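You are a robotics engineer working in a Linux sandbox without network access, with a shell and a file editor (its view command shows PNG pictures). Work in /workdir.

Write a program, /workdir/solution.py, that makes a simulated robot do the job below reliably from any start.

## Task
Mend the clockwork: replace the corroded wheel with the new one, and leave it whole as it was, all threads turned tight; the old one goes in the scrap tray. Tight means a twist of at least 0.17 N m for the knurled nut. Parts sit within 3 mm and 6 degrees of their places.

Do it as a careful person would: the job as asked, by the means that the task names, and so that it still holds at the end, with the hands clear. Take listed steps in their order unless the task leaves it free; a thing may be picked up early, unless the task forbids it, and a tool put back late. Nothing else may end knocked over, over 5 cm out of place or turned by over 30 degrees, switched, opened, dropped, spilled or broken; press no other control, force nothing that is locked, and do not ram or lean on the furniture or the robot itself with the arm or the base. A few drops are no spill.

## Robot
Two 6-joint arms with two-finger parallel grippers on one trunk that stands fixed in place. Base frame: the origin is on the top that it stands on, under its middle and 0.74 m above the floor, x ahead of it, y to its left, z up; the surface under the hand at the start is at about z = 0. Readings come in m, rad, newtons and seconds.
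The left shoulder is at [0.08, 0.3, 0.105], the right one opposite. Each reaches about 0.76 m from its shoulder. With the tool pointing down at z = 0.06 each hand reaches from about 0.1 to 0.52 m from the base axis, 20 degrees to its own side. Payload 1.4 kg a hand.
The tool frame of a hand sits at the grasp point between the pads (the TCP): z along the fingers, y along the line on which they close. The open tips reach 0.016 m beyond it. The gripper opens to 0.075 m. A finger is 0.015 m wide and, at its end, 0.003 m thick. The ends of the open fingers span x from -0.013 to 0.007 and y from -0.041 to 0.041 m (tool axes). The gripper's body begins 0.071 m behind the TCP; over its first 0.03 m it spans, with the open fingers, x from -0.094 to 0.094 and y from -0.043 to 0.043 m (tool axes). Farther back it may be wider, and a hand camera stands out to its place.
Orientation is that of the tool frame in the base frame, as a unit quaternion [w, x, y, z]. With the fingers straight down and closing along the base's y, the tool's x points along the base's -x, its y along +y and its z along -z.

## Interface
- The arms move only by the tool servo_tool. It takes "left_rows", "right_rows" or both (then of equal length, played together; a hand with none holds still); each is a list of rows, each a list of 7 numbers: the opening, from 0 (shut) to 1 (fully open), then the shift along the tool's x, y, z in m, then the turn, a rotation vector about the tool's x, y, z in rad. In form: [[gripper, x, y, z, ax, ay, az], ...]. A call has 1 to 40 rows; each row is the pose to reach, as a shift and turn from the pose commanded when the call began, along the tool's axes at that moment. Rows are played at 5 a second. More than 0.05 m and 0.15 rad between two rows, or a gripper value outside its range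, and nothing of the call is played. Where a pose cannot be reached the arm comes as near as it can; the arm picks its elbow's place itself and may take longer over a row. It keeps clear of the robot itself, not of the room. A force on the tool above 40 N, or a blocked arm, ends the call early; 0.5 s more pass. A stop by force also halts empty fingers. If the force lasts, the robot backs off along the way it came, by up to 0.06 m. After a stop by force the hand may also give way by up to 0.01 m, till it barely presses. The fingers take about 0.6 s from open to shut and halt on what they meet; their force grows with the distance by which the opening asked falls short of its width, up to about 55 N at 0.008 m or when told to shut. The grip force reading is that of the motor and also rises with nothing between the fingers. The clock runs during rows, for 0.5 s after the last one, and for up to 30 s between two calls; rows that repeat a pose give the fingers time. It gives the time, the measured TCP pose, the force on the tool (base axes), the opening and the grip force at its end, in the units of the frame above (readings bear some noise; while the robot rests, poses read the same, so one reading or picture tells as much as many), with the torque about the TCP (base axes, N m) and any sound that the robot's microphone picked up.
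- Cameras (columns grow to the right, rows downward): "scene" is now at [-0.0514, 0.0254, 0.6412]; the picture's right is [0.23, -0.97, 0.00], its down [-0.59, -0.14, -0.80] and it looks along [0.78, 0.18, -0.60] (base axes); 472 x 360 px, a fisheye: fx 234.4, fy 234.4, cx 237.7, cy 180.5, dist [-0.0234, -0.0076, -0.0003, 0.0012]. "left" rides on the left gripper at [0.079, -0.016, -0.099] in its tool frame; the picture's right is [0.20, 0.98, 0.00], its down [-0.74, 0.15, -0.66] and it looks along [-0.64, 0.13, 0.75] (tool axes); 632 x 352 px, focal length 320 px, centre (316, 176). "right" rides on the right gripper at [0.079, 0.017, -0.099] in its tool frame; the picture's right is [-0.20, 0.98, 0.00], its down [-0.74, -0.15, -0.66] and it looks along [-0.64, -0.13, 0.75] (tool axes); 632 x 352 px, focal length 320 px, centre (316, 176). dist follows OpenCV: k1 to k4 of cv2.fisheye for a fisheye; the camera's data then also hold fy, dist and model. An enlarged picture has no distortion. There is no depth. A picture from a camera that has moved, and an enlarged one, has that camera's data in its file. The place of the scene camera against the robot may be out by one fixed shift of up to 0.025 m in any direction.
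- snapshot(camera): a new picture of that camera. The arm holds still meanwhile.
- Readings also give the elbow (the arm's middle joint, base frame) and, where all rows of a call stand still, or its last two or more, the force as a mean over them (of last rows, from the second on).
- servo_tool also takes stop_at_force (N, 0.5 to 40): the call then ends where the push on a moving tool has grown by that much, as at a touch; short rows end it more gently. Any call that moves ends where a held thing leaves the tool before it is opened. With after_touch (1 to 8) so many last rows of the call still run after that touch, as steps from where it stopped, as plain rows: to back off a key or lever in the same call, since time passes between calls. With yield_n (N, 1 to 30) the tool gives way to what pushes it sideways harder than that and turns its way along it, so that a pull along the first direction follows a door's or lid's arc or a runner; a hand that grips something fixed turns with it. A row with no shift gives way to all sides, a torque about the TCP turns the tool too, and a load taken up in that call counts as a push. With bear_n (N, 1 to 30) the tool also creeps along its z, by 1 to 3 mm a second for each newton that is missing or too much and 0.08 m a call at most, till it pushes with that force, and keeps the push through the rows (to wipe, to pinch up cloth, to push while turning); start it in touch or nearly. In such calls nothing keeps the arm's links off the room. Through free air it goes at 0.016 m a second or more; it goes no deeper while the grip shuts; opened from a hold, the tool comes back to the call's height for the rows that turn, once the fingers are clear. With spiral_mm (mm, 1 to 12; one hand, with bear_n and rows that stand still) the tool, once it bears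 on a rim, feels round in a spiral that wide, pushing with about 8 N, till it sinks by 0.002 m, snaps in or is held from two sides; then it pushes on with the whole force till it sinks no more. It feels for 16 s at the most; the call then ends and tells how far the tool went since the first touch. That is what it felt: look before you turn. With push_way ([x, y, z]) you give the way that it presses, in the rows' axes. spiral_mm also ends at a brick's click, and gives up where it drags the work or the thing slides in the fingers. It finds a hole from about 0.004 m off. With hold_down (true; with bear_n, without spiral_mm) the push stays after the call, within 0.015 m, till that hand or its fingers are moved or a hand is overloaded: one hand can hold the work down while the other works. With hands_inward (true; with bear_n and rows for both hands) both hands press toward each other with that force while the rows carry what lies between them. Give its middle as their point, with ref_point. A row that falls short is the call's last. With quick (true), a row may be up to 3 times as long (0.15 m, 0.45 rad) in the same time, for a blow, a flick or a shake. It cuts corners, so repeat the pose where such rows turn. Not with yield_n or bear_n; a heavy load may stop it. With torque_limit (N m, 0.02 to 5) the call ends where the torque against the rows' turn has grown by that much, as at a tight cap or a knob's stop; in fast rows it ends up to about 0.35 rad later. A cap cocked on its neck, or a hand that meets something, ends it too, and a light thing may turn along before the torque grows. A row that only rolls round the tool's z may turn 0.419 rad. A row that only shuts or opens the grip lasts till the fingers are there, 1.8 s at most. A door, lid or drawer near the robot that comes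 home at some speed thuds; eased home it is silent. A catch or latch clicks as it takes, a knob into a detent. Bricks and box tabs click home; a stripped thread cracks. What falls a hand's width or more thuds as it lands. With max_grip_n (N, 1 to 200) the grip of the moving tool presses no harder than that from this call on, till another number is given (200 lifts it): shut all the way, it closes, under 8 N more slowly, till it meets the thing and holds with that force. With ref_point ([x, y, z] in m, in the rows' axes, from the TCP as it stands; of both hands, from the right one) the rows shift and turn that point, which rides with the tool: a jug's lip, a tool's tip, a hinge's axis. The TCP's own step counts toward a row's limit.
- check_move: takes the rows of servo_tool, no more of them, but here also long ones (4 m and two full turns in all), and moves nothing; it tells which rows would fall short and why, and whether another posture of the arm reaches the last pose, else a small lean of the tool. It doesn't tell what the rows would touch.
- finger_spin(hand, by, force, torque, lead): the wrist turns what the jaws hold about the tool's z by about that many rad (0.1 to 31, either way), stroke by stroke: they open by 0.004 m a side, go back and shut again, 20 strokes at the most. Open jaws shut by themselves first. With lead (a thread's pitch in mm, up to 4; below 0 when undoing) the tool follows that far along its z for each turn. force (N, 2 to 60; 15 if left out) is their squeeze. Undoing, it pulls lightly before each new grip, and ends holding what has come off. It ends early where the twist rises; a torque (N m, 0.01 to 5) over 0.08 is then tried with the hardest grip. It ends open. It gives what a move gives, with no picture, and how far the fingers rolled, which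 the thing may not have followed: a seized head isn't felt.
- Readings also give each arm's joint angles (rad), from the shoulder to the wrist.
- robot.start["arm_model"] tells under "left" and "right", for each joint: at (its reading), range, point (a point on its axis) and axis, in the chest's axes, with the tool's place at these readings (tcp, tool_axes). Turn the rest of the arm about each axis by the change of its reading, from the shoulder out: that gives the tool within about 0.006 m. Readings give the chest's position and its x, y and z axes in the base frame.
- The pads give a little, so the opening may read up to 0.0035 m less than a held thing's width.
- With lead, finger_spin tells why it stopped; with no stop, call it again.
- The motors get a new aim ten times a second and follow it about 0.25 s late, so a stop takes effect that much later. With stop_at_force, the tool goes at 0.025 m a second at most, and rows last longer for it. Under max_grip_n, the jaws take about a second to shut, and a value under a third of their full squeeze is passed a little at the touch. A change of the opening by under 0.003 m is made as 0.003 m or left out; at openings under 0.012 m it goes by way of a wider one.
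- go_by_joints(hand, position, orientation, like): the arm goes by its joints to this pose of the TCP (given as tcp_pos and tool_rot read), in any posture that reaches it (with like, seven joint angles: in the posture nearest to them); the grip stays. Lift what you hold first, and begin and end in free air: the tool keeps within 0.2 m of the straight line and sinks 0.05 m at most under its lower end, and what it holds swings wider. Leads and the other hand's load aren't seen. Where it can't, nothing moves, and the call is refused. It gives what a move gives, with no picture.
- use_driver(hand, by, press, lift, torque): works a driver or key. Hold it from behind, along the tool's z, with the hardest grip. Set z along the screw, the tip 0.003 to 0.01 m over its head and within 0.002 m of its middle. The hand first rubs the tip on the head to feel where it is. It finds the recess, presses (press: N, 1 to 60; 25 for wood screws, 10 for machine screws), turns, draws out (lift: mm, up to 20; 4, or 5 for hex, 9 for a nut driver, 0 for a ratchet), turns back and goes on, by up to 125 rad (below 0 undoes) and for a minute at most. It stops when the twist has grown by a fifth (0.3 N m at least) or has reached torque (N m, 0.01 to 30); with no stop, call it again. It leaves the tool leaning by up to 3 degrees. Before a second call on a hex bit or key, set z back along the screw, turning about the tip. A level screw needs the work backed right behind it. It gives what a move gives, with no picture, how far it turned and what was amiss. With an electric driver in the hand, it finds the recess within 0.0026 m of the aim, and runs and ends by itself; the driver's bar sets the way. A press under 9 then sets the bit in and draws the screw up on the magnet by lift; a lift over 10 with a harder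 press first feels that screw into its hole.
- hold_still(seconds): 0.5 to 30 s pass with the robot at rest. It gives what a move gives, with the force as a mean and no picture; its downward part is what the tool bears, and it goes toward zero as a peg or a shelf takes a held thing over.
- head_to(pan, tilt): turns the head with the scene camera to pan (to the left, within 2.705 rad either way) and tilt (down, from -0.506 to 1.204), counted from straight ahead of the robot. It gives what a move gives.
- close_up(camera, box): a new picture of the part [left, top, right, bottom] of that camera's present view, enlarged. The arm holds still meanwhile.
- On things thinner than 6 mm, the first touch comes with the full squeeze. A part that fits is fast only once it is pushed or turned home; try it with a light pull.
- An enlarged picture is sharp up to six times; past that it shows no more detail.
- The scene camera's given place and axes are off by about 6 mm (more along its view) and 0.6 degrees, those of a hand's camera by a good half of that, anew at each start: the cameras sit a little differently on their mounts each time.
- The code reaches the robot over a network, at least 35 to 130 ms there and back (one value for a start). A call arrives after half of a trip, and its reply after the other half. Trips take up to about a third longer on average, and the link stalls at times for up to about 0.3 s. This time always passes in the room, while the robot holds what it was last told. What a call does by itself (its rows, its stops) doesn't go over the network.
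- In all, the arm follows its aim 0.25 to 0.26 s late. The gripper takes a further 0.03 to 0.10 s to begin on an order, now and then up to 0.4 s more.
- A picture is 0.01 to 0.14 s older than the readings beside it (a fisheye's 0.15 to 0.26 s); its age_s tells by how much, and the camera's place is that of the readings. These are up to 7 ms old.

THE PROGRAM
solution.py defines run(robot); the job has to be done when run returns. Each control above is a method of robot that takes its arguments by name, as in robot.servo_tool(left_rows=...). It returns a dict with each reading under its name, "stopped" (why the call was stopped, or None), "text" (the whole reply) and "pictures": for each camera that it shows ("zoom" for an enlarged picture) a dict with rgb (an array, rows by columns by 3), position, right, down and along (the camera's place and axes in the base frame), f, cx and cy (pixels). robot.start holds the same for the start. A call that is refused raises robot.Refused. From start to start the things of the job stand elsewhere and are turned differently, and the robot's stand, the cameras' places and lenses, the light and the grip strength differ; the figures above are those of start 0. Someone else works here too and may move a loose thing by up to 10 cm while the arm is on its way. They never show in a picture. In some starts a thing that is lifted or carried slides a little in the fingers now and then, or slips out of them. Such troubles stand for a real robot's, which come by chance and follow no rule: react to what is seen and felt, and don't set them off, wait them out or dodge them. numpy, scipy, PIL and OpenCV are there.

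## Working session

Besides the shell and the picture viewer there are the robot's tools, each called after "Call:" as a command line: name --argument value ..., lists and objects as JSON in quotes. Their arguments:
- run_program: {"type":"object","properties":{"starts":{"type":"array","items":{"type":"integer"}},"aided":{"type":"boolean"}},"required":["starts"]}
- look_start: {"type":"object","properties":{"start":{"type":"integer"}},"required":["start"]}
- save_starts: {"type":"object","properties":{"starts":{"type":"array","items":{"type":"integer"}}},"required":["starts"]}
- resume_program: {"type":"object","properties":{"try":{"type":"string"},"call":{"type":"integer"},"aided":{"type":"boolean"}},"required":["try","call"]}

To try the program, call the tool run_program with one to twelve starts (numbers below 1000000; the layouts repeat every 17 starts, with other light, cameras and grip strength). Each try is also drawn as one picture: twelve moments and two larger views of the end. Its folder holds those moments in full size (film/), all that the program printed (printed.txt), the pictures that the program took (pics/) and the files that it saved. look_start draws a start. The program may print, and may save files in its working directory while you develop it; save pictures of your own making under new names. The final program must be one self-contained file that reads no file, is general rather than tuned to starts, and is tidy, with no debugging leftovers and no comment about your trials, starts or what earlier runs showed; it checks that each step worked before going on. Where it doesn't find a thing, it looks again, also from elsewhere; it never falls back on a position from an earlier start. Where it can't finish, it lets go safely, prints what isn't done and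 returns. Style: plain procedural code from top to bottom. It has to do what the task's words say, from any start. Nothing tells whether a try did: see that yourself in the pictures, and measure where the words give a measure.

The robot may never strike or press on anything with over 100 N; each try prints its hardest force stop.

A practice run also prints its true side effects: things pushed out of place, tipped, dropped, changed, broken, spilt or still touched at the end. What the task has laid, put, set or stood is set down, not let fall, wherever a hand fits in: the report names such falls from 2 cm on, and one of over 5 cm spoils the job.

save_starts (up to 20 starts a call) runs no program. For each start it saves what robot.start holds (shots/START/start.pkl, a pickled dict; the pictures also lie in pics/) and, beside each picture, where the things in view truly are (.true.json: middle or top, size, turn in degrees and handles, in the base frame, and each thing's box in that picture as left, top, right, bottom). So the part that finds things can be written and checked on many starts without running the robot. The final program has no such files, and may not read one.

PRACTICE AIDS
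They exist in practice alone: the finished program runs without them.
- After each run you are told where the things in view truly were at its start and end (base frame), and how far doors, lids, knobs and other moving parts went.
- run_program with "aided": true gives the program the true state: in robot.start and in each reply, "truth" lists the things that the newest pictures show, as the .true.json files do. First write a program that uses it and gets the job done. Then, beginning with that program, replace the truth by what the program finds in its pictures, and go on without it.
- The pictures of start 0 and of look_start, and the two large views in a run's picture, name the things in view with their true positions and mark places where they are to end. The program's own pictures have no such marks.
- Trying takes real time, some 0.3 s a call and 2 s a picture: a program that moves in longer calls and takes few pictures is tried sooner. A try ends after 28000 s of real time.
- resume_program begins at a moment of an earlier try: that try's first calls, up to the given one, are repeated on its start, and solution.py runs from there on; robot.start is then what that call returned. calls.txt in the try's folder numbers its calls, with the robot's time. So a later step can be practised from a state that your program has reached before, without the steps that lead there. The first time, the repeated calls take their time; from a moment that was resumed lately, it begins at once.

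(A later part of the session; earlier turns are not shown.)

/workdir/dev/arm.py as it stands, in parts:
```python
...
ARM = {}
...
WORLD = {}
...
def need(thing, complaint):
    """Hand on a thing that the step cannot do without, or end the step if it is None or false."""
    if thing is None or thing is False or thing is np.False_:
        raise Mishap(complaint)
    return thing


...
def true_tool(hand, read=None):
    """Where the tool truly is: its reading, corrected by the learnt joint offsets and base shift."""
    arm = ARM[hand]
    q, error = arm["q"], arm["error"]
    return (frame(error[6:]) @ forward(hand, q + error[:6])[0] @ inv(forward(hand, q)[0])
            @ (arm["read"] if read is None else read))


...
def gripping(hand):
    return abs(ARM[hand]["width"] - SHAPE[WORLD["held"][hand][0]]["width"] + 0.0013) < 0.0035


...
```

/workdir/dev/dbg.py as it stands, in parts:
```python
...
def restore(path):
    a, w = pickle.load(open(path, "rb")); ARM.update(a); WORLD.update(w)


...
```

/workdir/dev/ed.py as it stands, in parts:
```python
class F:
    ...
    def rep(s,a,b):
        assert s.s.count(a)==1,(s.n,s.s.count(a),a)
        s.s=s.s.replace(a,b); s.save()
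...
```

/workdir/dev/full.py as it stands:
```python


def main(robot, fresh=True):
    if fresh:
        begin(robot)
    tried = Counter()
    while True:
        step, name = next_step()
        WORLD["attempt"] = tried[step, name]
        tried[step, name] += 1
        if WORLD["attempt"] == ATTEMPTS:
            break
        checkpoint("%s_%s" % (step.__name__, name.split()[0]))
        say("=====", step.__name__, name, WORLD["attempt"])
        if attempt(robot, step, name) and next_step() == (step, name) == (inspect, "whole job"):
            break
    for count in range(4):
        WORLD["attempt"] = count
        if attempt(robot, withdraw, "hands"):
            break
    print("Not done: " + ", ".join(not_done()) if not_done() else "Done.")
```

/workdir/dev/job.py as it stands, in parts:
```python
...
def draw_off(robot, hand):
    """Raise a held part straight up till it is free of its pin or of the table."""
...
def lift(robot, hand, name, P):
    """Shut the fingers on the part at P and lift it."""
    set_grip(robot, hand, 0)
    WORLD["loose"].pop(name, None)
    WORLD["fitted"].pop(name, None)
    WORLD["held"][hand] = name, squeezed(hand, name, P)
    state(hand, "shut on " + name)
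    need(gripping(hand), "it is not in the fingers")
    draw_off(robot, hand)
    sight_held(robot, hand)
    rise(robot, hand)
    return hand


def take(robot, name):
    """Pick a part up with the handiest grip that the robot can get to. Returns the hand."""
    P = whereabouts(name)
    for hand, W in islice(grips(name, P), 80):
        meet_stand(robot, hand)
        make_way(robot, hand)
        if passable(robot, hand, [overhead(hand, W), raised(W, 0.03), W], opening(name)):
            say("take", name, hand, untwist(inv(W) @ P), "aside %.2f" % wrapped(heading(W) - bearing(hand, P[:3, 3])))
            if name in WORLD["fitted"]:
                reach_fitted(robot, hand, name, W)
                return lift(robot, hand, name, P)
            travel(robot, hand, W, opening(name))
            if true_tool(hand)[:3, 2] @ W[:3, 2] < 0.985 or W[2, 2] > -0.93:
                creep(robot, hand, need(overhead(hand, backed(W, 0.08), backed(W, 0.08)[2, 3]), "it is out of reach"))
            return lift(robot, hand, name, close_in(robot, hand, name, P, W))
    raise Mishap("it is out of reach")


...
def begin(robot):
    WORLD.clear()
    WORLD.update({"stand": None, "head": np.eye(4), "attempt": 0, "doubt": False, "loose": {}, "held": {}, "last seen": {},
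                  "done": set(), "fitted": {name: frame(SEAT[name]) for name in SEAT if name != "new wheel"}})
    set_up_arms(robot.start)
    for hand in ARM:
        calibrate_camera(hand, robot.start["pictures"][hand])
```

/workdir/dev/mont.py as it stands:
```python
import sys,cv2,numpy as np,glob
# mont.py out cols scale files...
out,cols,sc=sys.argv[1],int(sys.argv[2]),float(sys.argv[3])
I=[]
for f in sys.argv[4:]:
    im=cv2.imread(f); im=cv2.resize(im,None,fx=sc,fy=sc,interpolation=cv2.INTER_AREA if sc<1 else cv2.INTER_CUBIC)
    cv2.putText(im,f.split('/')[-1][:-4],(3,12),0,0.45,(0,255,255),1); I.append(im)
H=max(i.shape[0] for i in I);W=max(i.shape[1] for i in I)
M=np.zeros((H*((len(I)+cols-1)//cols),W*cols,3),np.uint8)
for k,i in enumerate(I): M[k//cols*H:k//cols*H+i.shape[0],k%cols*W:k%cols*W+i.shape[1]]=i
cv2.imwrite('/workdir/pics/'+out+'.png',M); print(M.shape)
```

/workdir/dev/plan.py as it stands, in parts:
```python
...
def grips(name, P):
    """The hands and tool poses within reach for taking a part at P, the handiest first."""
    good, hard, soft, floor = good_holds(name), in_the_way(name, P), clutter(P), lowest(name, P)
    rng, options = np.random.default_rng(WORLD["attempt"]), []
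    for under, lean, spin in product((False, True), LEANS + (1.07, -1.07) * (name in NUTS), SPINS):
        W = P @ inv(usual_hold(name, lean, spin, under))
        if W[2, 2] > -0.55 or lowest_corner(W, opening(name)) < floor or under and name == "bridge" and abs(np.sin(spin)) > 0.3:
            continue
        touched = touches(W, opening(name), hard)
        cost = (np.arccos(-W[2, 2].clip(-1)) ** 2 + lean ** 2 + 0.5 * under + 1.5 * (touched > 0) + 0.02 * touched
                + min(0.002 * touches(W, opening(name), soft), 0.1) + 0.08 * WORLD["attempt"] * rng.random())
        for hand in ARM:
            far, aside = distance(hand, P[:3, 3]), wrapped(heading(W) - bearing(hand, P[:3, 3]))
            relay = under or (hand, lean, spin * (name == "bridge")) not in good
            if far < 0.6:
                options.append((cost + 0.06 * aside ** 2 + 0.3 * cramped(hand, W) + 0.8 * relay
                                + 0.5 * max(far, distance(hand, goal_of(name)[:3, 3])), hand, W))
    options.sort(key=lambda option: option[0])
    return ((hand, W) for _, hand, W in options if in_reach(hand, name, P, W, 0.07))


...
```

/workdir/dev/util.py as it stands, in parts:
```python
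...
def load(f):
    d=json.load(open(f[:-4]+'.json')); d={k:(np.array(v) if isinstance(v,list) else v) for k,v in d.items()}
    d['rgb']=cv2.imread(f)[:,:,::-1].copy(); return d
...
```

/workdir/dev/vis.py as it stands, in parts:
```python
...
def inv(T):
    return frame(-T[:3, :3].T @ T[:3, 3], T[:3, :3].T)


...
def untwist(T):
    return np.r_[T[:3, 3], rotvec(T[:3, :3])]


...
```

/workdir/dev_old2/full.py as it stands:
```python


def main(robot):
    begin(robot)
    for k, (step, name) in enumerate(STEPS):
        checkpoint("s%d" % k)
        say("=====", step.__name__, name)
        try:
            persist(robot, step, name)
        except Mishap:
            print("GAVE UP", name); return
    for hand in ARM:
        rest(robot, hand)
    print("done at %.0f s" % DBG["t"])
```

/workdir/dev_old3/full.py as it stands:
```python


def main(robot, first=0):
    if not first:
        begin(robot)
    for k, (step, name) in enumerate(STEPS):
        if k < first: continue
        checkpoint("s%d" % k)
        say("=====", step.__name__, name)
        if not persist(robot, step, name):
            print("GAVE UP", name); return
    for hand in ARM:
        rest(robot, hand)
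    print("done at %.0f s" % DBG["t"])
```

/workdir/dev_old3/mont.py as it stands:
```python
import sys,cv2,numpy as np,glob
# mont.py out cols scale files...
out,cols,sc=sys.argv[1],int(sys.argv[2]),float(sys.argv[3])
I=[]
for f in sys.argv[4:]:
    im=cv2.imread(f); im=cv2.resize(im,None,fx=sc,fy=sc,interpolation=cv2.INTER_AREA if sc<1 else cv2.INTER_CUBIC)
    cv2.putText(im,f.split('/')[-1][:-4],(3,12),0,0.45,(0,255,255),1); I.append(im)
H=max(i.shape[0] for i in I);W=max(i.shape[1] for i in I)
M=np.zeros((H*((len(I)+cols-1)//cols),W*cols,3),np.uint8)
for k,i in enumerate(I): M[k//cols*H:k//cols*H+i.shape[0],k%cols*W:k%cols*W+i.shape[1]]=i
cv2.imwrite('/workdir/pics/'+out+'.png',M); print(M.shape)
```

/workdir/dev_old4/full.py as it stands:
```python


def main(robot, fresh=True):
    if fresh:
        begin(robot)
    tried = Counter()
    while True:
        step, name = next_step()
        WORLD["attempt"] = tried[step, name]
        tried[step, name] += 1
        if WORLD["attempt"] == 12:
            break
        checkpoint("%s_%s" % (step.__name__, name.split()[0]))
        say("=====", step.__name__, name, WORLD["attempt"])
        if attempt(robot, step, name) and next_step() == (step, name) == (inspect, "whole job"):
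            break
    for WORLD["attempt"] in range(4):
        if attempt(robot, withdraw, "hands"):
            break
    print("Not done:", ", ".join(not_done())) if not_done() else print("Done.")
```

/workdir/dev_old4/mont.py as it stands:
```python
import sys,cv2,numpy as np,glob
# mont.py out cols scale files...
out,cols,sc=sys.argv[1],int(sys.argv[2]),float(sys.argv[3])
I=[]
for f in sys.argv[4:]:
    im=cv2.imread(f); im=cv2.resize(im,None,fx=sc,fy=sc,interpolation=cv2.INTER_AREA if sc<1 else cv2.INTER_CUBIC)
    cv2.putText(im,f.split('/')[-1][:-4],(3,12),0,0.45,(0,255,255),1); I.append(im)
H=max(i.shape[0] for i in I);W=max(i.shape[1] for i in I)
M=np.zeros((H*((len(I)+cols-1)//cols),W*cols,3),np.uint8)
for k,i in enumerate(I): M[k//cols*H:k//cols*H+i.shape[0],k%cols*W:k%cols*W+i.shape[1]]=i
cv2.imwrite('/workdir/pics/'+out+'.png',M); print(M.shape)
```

```bash
cd /workdir/dev && python mont.py m 2 0.8 ../runs/028_start102/v305.jpg ../runs/028_start102/v308.jpg ../runs/028_start102/v311.jpg ../runs/028_start102/v314.jpg; python - <<'E'
import pickle, numpy as np
np.set_printoptions(precision=4, suppress=True)
exec(open('vis.py').read()); exec(open('fit.py').read()); exec(open('shapes.py').read()); exec(open('arm.py').read());exec(open('scene.py').read());exec(open('plan.py').read())
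for n in (305,308,314):
    d=pickle.load(open('../runs/028_start102/v%03d.pkl'%n,'rb')); ARM.update(d['ARM']); WORLD.update(d['WORLD'])
    W=true_tool('left'); print(W); print('T0',d['T0'][:3,3], WORLD['loose'], ARM['left']['error'])
E
```

```text
(564, 1012, 3)
[[-0.3477  0.9166  0.1975  0.3356]
 [ 0.8615  0.3955 -0.3184 -0.1212]
 [-0.3699  0.0595 -0.9272  0.1426]
 [ 0.      0.      0.      1.    ]]
T0 [-0.0054 -0.1278  0.1905] {'old wheel': array([[-0.5337,  0.8457,  0.0015,  0.3942],
       [-0.8457, -0.5337,  0.003 ,  0.4776],
       [ 0.0033,  0.0004,  1.    ,  0.0042],
       [ 0.    ,  0.    ,  0.    ,  1.    ]]), 'second nut': array([[ 0.7958, -0.6046, -0.0342,  0.3324],
       [ 0.6034,  0.7965, -0.0385, -0.1253],
       [ 0.0505,  0.01  ,  0.9987,  0.0012],
       [ 0.    ,  0.    ,  0.    ,  1.    ]])} [-0.0022  0.005  -0.0051  0.02   -0.0152  0.0162  0.0005 -0.0028 -0.    ]
[[-0.3407  0.9187  0.1999  0.3342]
 [ 0.8593  0.3905 -0.3303 -0.1209]
 [-0.3815  0.0592 -0.9225  0.1447]
 [ 0.      0.      0.      1.    ]]
T0 [-0.0037 -0.1303  0.1905] {'old wheel': array([[-0.5337,  0.8457,  0.0015,  0.3942],
       [-0.8457, -0.5337,  0.003 ,  0.4776],
       [ 0.0033,  0.0004,  1.    ,  0.0042],
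       [ 0.    ,  0.    ,  0.    ,  1.    ]]), 'second nut': array([[-0.6012, -0.7983, -0.0357,  0.3322],
       [ 0.7991, -0.6006, -0.0269, -0.1248],
       [ 0.    , -0.0447,  0.999 ,  0.0009],
       [ 0.    ,  0.    ,  0.    ,  1.    ]])} [-0.0022  0.005  -0.0051  0.02   -0.0152  0.0162  0.0005 -0.0028 -0.    ]
[[-0.8004  0.4942  0.3394  0.3344]
 [ 0.4546  0.8693 -0.1938 -0.1225]
 [-0.3908 -0.0008 -0.9205  0.1391]
 [ 0.      0.      0.      1.    ]]
T0 [ 0.0053 -0.1266  0.185 ] {'old wheel': array([[-0.5337,  0.8457,  0.0015,  0.3942],
       [-0.8457, -0.5337,  0.003 ,  0.4776],
       [ 0.0033,  0.0004,  1.    ,  0.0042],
       [ 0.    ,  0.    ,  0.    ,  1.    ]]), 'second nut': array([[ 0.5049, -0.8626, -0.0317,  0.3321],
       [ 0.862 ,  0.5058, -0.0339, -0.1255],
       [ 0.0453, -0.0102,  0.9989,  0.0006],
       [ 0.    ,  0.    ,  0.    ,  1.    ]])} [-0.0022  0.005  -0.0051  0.02   -0.0152  0.0162  0.0005 -0.0028 -0.    ]
```

View /workdir/pics/m.png

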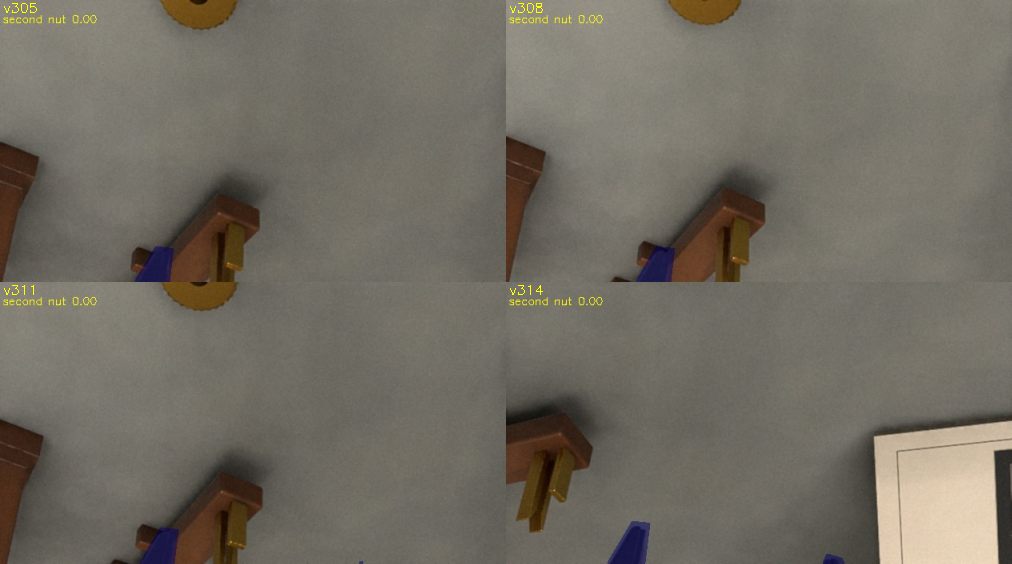

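```bash
cd /workdir/dev && cp -r /workdir/dev /workdir/dev_old5 && python - <<'E'
from ed import F
j=F('job.py')
j.rep("""            if true_tool(hand)[:3, 2] @ W[:3, 2] < 0.985 or W[2, 2] > -0.93:
""","""            WORLD["missed"].append(W)
            if max(true_tool(hand)[2, 2], W[2, 2]) > -0.992:
""")
j.rep("""    need(gripping(hand), "it is not in the fingers")
    draw_off(robot, hand)
""","""    need(gripping(hand), "it is not in the fingers")
    WORLD["missed"] = []
    draw_off(robot, hand)
""")
j.rep(""""done": set(), "fitted":""",""""missed": [], "done": set(), "fitted":""")
p=F('plan.py')
p.rep("""        cost = (np.arccos(-W[2, 2].clip(-1)) ** 2 + lean ** 2 + 0.5 * under + 1.5 * (touched > 0) + 0.02 * touched
""","""        missed = sum(np.linalg.norm(untwist(inv(W) @ M) * (25, 25, 25, 1, 1, 1)) < 0.6 for M in WORLD["missed"])
        cost = (np.arccos(-W[2, 2].clip(-1)) ** 2 + lean ** 2 + 0.5 * under + 1.5 * (touched > 0) + 0.02 * touched + 0.3 * missed
""")
E
cat ed.py; grep -n '"missed"' job.py plan.py; cat inj.py; cat mk mkf
```

```text
class F:
    def __init__(s,n): s.n='/workdir/dev/'+n; s.s=open(s.n).read()
    def rep(s,a,b):
        assert s.s.count(a)==1,(s.n,s.s.count(a),a)
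        s.s=s.s.replace(a,b); s.save()
    def cut(s,a,b,new):
        i=s.s.index(a); j=s.s.index(b,i+1) if b else len(s.s); s.s=s.s[:i]+new+s.s[j:]; s.save()
    def save(s): open(s.n,'w').write(s.s)
job.py:315:    WORLD["missed"] = []
job.py:334:            WORLD["missed"].append(W)
job.py:740:                  "missed": [], "done": set(), "fitted": {name: frame(SEAT[name]) for name in SEAT if name != "new wheel"}})
plan.py:193:        missed = sum(np.linalg.norm(untwist(inv(W) @ M) * (25, 25, 25, 1, 1, 1)) < 0.6 for M in WORLD["missed"])


_play = play
INJ = {"plan": None, "rng": None}


def play(robot, hand, poses, grips=None, **options):
    if INJ["rng"] is None and WORLD.get("stand") is not None:
        rng = INJ["rng"] = np.random.default_rng(int(abs(WORLD["stand"][1, 3]) * 1e7))
        carries = [(n, ph) for n in STACK[2:] for ph in (0, 1)] + [("old wheel", 0), ("new wheel", 1), ("bridge", 0), ("bridge", 1)]
        INJ["plan"] = {carries[k]: rng.choice(["swing", "swing", "swing", "any"]) for k in rng.choice(len(carries), 3, replace=False)}
    name = WORLD["held"].get(hand, (None,))[0]
    key = name, int("old wheel" in WORLD["done"])
    if name and key in INJ["plan"] and len(poses) >= 3 and grips is None and (options.get("quick") or INJ["plan"][key] == "any" and INJ["rng"].random() < 0.4):
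        k = int(INJ["rng"].integers(1, len(poses)))
        del INJ["plan"][key]
        g = (SHAPE[name]["width"] + 0.008) / 0.075
        _play(robot, hand, poses[:k] + [poses[k]] * 3 + [poses[k]] * 2, [0.0] * k + [g] * 3 + [0.0] * 2, **options)
        print("INJ", name, true_tool(hand)[:3, 3].round(2)); say("INJECTED", name, true_tool(hand)[:3, 3])
        raise Mishap("x")
    return _play(robot, hand, poses, grips, **options)
#!/bin/sh
cd /workdir/dev; cat vis.py fit.py shapes.py arm.py scene.py plan.py job.py dbg.py $1 > ../solution.py; python3 -m py_compile ../solution.py
#!/usr/bin/env python3
import re, py_compile
src = ''.join(open('/workdir/dev/' + f).read() for f in 'vis.py fit.py shapes.py arm.py scene.py plan.py job.py full.py'.split())
src = src.replace('def main(robot, fresh=True):\n    if fresh:\n        begin(robot)\n', 'def run(robot):\n    begin(robot)\n')
src = ''.join(l for l in src.splitlines(True) if not re.match(r'\s+(say|state|trace|checkpoint)\(', l))
open('/workdir/solution.py', 'w').write(src)
py_compile.compile('/workdir/solution.py', doraise=True)
import ast, builtins
tree = ast.parse(src)
defined = {n.name for n in ast.walk(tree) if isinstance(n, (ast.FunctionDef, ast.ClassDef))}
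loads = [n.id for n in ast.walk(tree) if isinstance(n, ast.Name) and isinstance(n.ctx, ast.Load)]
stores = {n.id for n in ast.walk(tree) if isinstance(n, ast.Name) and isinstance(n.ctx, ast.Store)} | {a.arg for a in ast.walk(tree) if isinstance(a, ast.arg)}
print('unused functions', defined - set(loads) - {'run'})
print('unknown names', set(loads) - defined - stores - set(dir(builtins)) - {'np', 'cv2', 'Rotation', 'Counter', 'islice', 'product', 'mishap'})
for f in ast.walk(tree):
    if isinstance(f, ast.FunctionDef):
        st = {n.id for n in ast.walk(f) if isinstance(n, ast.Name) and isinstance(n.ctx, ast.Store)} | {a.arg for a in f.args.args}
        ld = {n.id for n in ast.walk(f) if isinstance(n, ast.Name) and isinstance(n.ctx, ast.Load)}
        if st - ld - {'_'}: print('unused in', f.name, st - ld - {'_'})
top = {t.id for n in tree.body if isinstance(n, ast.Assign) for t in ast.walk(n) if isinstance(t, ast.Name) and isinstance(t.ctx, ast.Store)}
print('unused constants', top - set(loads), 'lines', src.count('\n'), 'longest', max(map(len, src.splitlines())))
```

```bash
cd /workdir/runs/028_start106; grep -n "take\|MISHAP\|set down\|=====\|found\|STOP" trace.txt | tail -60 | cut -c1-200; ls | grep ck_ | sort -t_ -k2 -n | tail -30
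```

```text
164:[245 402s] ===== scrap old wheel 0
166:[247 404s] take old wheel left [-0.002   0.      0.0295  1.5708 -2.7207 -0.    ] aside 0.12
177:[269 422s] set down old wheel [ 0.394   0.44    0.0053  0.0071  0.0111 -0.6522]
178:[269 422s] ===== put_back new wheel 0
180:[271 425s] take new wheel left [-0.002   0.      0.0295 -1.9125 -2.4924  0.    ] aside 0.14
183:[275 431s] MISHAP new wheel it is not where it was
184:[275 431s] ===== search new wheel 1
190:[292 450s] found new wheel [ 0.145  -0.012   0.0027 -0.0124  0.0061 -3.1348] stand [ 0.3306  0.0947  0.     -0.     -0.     -1.5748] tray [0.4008 0.428 ]
191:[292 450s] ===== put_back new wheel 1
193:[294 459s] take new wheel left [ 0.001  -0.      0.0299  2.4157 -1.8536 -0.1815] aside 0.00
223:[333 486s] ===== put_back third wheel 0
225:[335 488s] take third wheel left [-0.002   0.      0.0295 -0.8131  3.0345  0.    ] aside 0.53
233:[350 502s] MISHAP third wheel x
234:[351 503s] ===== search third wheel 0
240:[365 516s] found third wheel [ 0.3278  0.126   0.0525 -0.4001 -0.58   -0.9232] stand [ 0.3306  0.0947  0.     -0.     -0.     -1.5748] tray [0.4008 0.428 ]
241:[365 516s] ===== park third wheel 0
243:[366 516s] take third wheel left [-0.0081 -0.      0.0298 -0.      2.8416  0.    ] aside -0.41
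254:[389 546s] set down third wheel [ 0.2429  0.2575 -0.0005  0.0071  0.0195  0.5685]
255:[389 546s] ===== put_back third wheel 1
257:[391 549s] take third wheel left [-0.002   0.      0.0295  2.2214  2.2214  0.    ] aside -0.77
287:[435 578s] ===== put_back escape wheel 0
289:[437 580s] take escape wheel left [-0.002   0.      0.0295 -3.1147 -0.4101  0.    ] aside 0.02
319:[478 608s] ===== put_back bridge 0
321:[480 610s] take bridge left [-0.002   0.      0.0225 -2.2214  2.2214  0.    ] aside 1.50
329:[495 626s] MISHAP bridge x
330:[496 627s] ===== search bridge 0
354:[524 769s] found bridge [ 0.242   0.1134  0.021   1.8279 -2.1743 -0.3578] stand [ 0.3306  0.0947  0.     -0.     -0.     -1.5748] tray [0.4008 0.428 ]
355:[524 769s] ===== put_back bridge 1
357:[525 769s] take bridge left [-0.0007  0.      0.0059 -0.4307 -0.0567  2.8498] aside -1.23
361:[533 797s] MISHAP bridge something is in the way
362:[533 797s] ===== put_back bridge 2
364:[535 798s] take bridge left [-0.0007 -0.      0.0059 -0.4307 -0.0567  2.8498] aside -1.22
368:[543 805s] MISHAP bridge something is in the way
369:[543 805s] ===== put_back bridge 3
371:[545 807s] take bridge left [-0.0007  0.      0.0059 -0.4307 -0.0567  2.8498] aside -1.23
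375:[553 813s] MISHAP bridge something is in the way
376:[553 813s] ===== put_back bridge 4
378:[555 815s] take bridge left [-0.0007  0.      0.0059 -0.4307 -0.0567  2.8498] aside -1.22
382:[563 821s] MISHAP bridge something is in the way
383:[563 821s] ===== put_back bridge 5
385:[565 823s] take bridge left [-0.0007  0.      0.0059 -0.4307 -0.0567  2.8498] aside -1.22
389:[573 830s] MISHAP bridge something is in the way
390:[573 830s] ===== put_back bridge 6
392:[575 832s] take bridge left [-0.0007  0.      0.0059 -0.4307 -0.0567  2.8498] aside -1.22
396:[583 838s] MISHAP bridge something is in the way
397:[583 838s] ===== put_back bridge 7
399:[585 840s] take bridge left [-0.0007  0.      0.0059 -0.4307 -0.0567  2.8498] aside -1.23
403:[593 846s] MISHAP bridge something is in the way
404:[593 846s] ===== put_back bridge 8
406:[595 848s] take bridge left [-0.0007  0.      0.0059 -0.4307 -0.0567  2.8498] aside -1.23
410:[603 855s] MISHAP bridge something is in the way
411:[603 855s] ===== put_back bridge 9
413:[605 857s] take bridge left [-0.0007  0.      0.0059 -0.4307 -0.0567  2.8498] aside -1.23
417:[613 863s] MISHAP bridge something is in the way
418:[613 863s] ===== put_back bridge 10
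420:[615 865s] take bridge left [-0.0007  0.      0.0059 -0.4307 -0.0567  2.8498] aside -1.23
424:[623 871s] MISHAP bridge something is in the way
425:[623 871s] ===== put_back bridge 11
427:[626 877s] take bridge right [-0.0038 -0.      0.0074 -0.0785  0.5965 -0.2539] aside -0.05
431:[634 887s] MISHAP bridge something is in the way
ck_0_search_new.pkl
ck_14_take_off_second.pkl
ck_54_take_off_first.pkl
ck_93_take_off_bridge.pkl
ck_114_take_off_escape.pkl
ck_133_search_escape.pkl
ck_209_search_escape.pkl
ck_223_take_off_third.pkl
ck_245_scrap_old.pkl
ck_269_put_back_new.pkl
ck_275_search_new.pkl
ck_292_put_back_new.pkl
ck_333_put_back_third.pkl
ck_351_search_third.pkl
ck_365_park_third.pkl
ck_389_put_back_third.pkl
ck_435_put_back_escape.pkl
ck_478_put_back_bridge.pkl
ck_496_search_bridge.pkl
ck_524_put_back_bridge.pkl
ck_533_put_back_bridge.pkl
ck_543_put_back_bridge.pkl
ck_553_put_back_bridge.pkl
ck_563_put_back_bridge.pkl
ck_573_put_back_bridge.pkl
ck_583_put_back_bridge.pkl
ck_593_put_back_bridge.pkl
ck_603_put_back_bridge.pkl
ck_613_put_back_bridge.pkl
ck_623_put_back_bridge.pkl
```

```bash
cd /workdir/dev && grep -l restore e*.py; sed -n 350,362p ../runs/028_start106/trace.txt | cut -c1-180; cat > e16.py <<'E'

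_main = main


def main(robot):
    restore('/workdir/runs/028_start106/ck_524_put_back_bridge.pkl'); WORLD["missed"] = []
    _main(robot, False)
E
cat full.py e16.py > e17.py; ./mk e17.py; cd ../runs/028_start106; n=$(sed -n 350,362p trace.txt | grep -o 'v[0-9][0-9][0-9]' | tail -4); cd /workdir/dev; python mont.py m 2 0.8 $(for k in $n; do echo ../runs/028_start106/$k.jpg; done)
```

```text
e5.py
e6.py
e7.py
e8.py
[521 746s] v176 id 0.20 bridge left s 0.59 n 191 d [ 5.5  7.4 33.4] [-50.3  34.1   7. ]
[521 746s] v177 id 0.20 bridge left s 0.26 n 140 d [  90.  -100.6   25.1] [  8.7 -10.  -78. ]
[522 746s] check_move every row is in reach
[524 769s] v178 id 0.57 bridge left s 0.77 n 186 d [-0.3  6.1  3.1] [-37.1   0.8   4.8]
[524 769s] found bridge [ 0.242   0.1134  0.021   1.8279 -2.1743 -0.3578] stand [ 0.3306  0.0947  0.     -0.     -0.     -1.5748] tray [0.4008 0.428 ]
[524 769s] ===== put_back bridge 1
[525 769s] check_move every row is in reach
[525 769s] take bridge left [-0.0007  0.      0.0059 -0.4307 -0.0567  2.8498] aside -1.23
[528 792s] v179 bridge  s 0.81 n 138 d [-0.2  3.3 -2.6] [3.9 0.7 0.4]
[530 794s] v180 bridge  s 0.75 n 148 d [1.  1.4 0.6] [ 0.2 -0.1  0.3]
[532 795s] v181 bridge  s 0.76 n 151 d [ 1.  -0.1  1.2] [-0.3  0.   0.1]
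[533 797s] MISHAP bridge something is in the way
[533 797s] ===== put_back bridge 2
(564, 1012, 3)
```

View /workdir/pics/m.png

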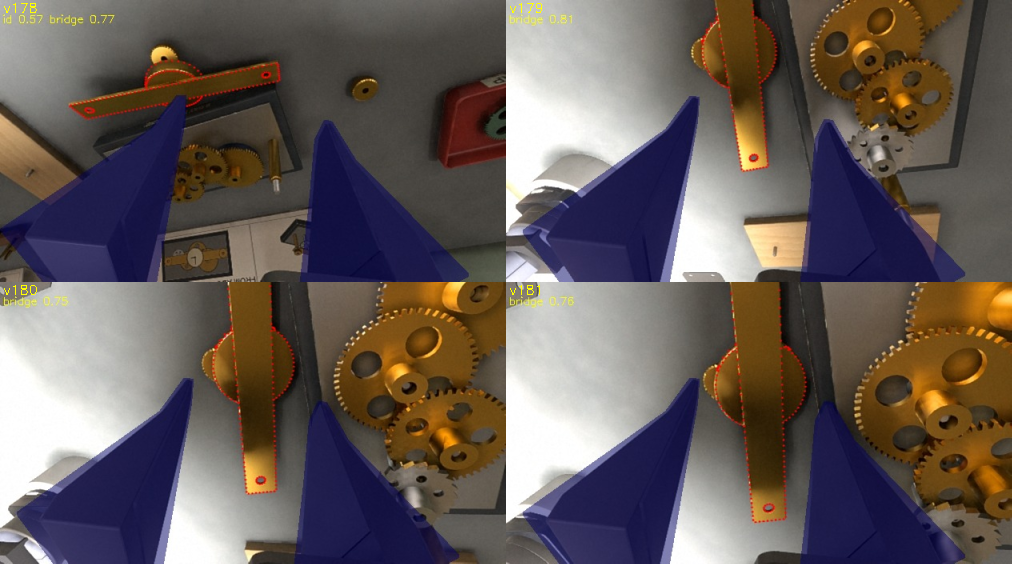

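```bash
cd /workdir/dev && ./mk full.py
```

```text
(no output)
```

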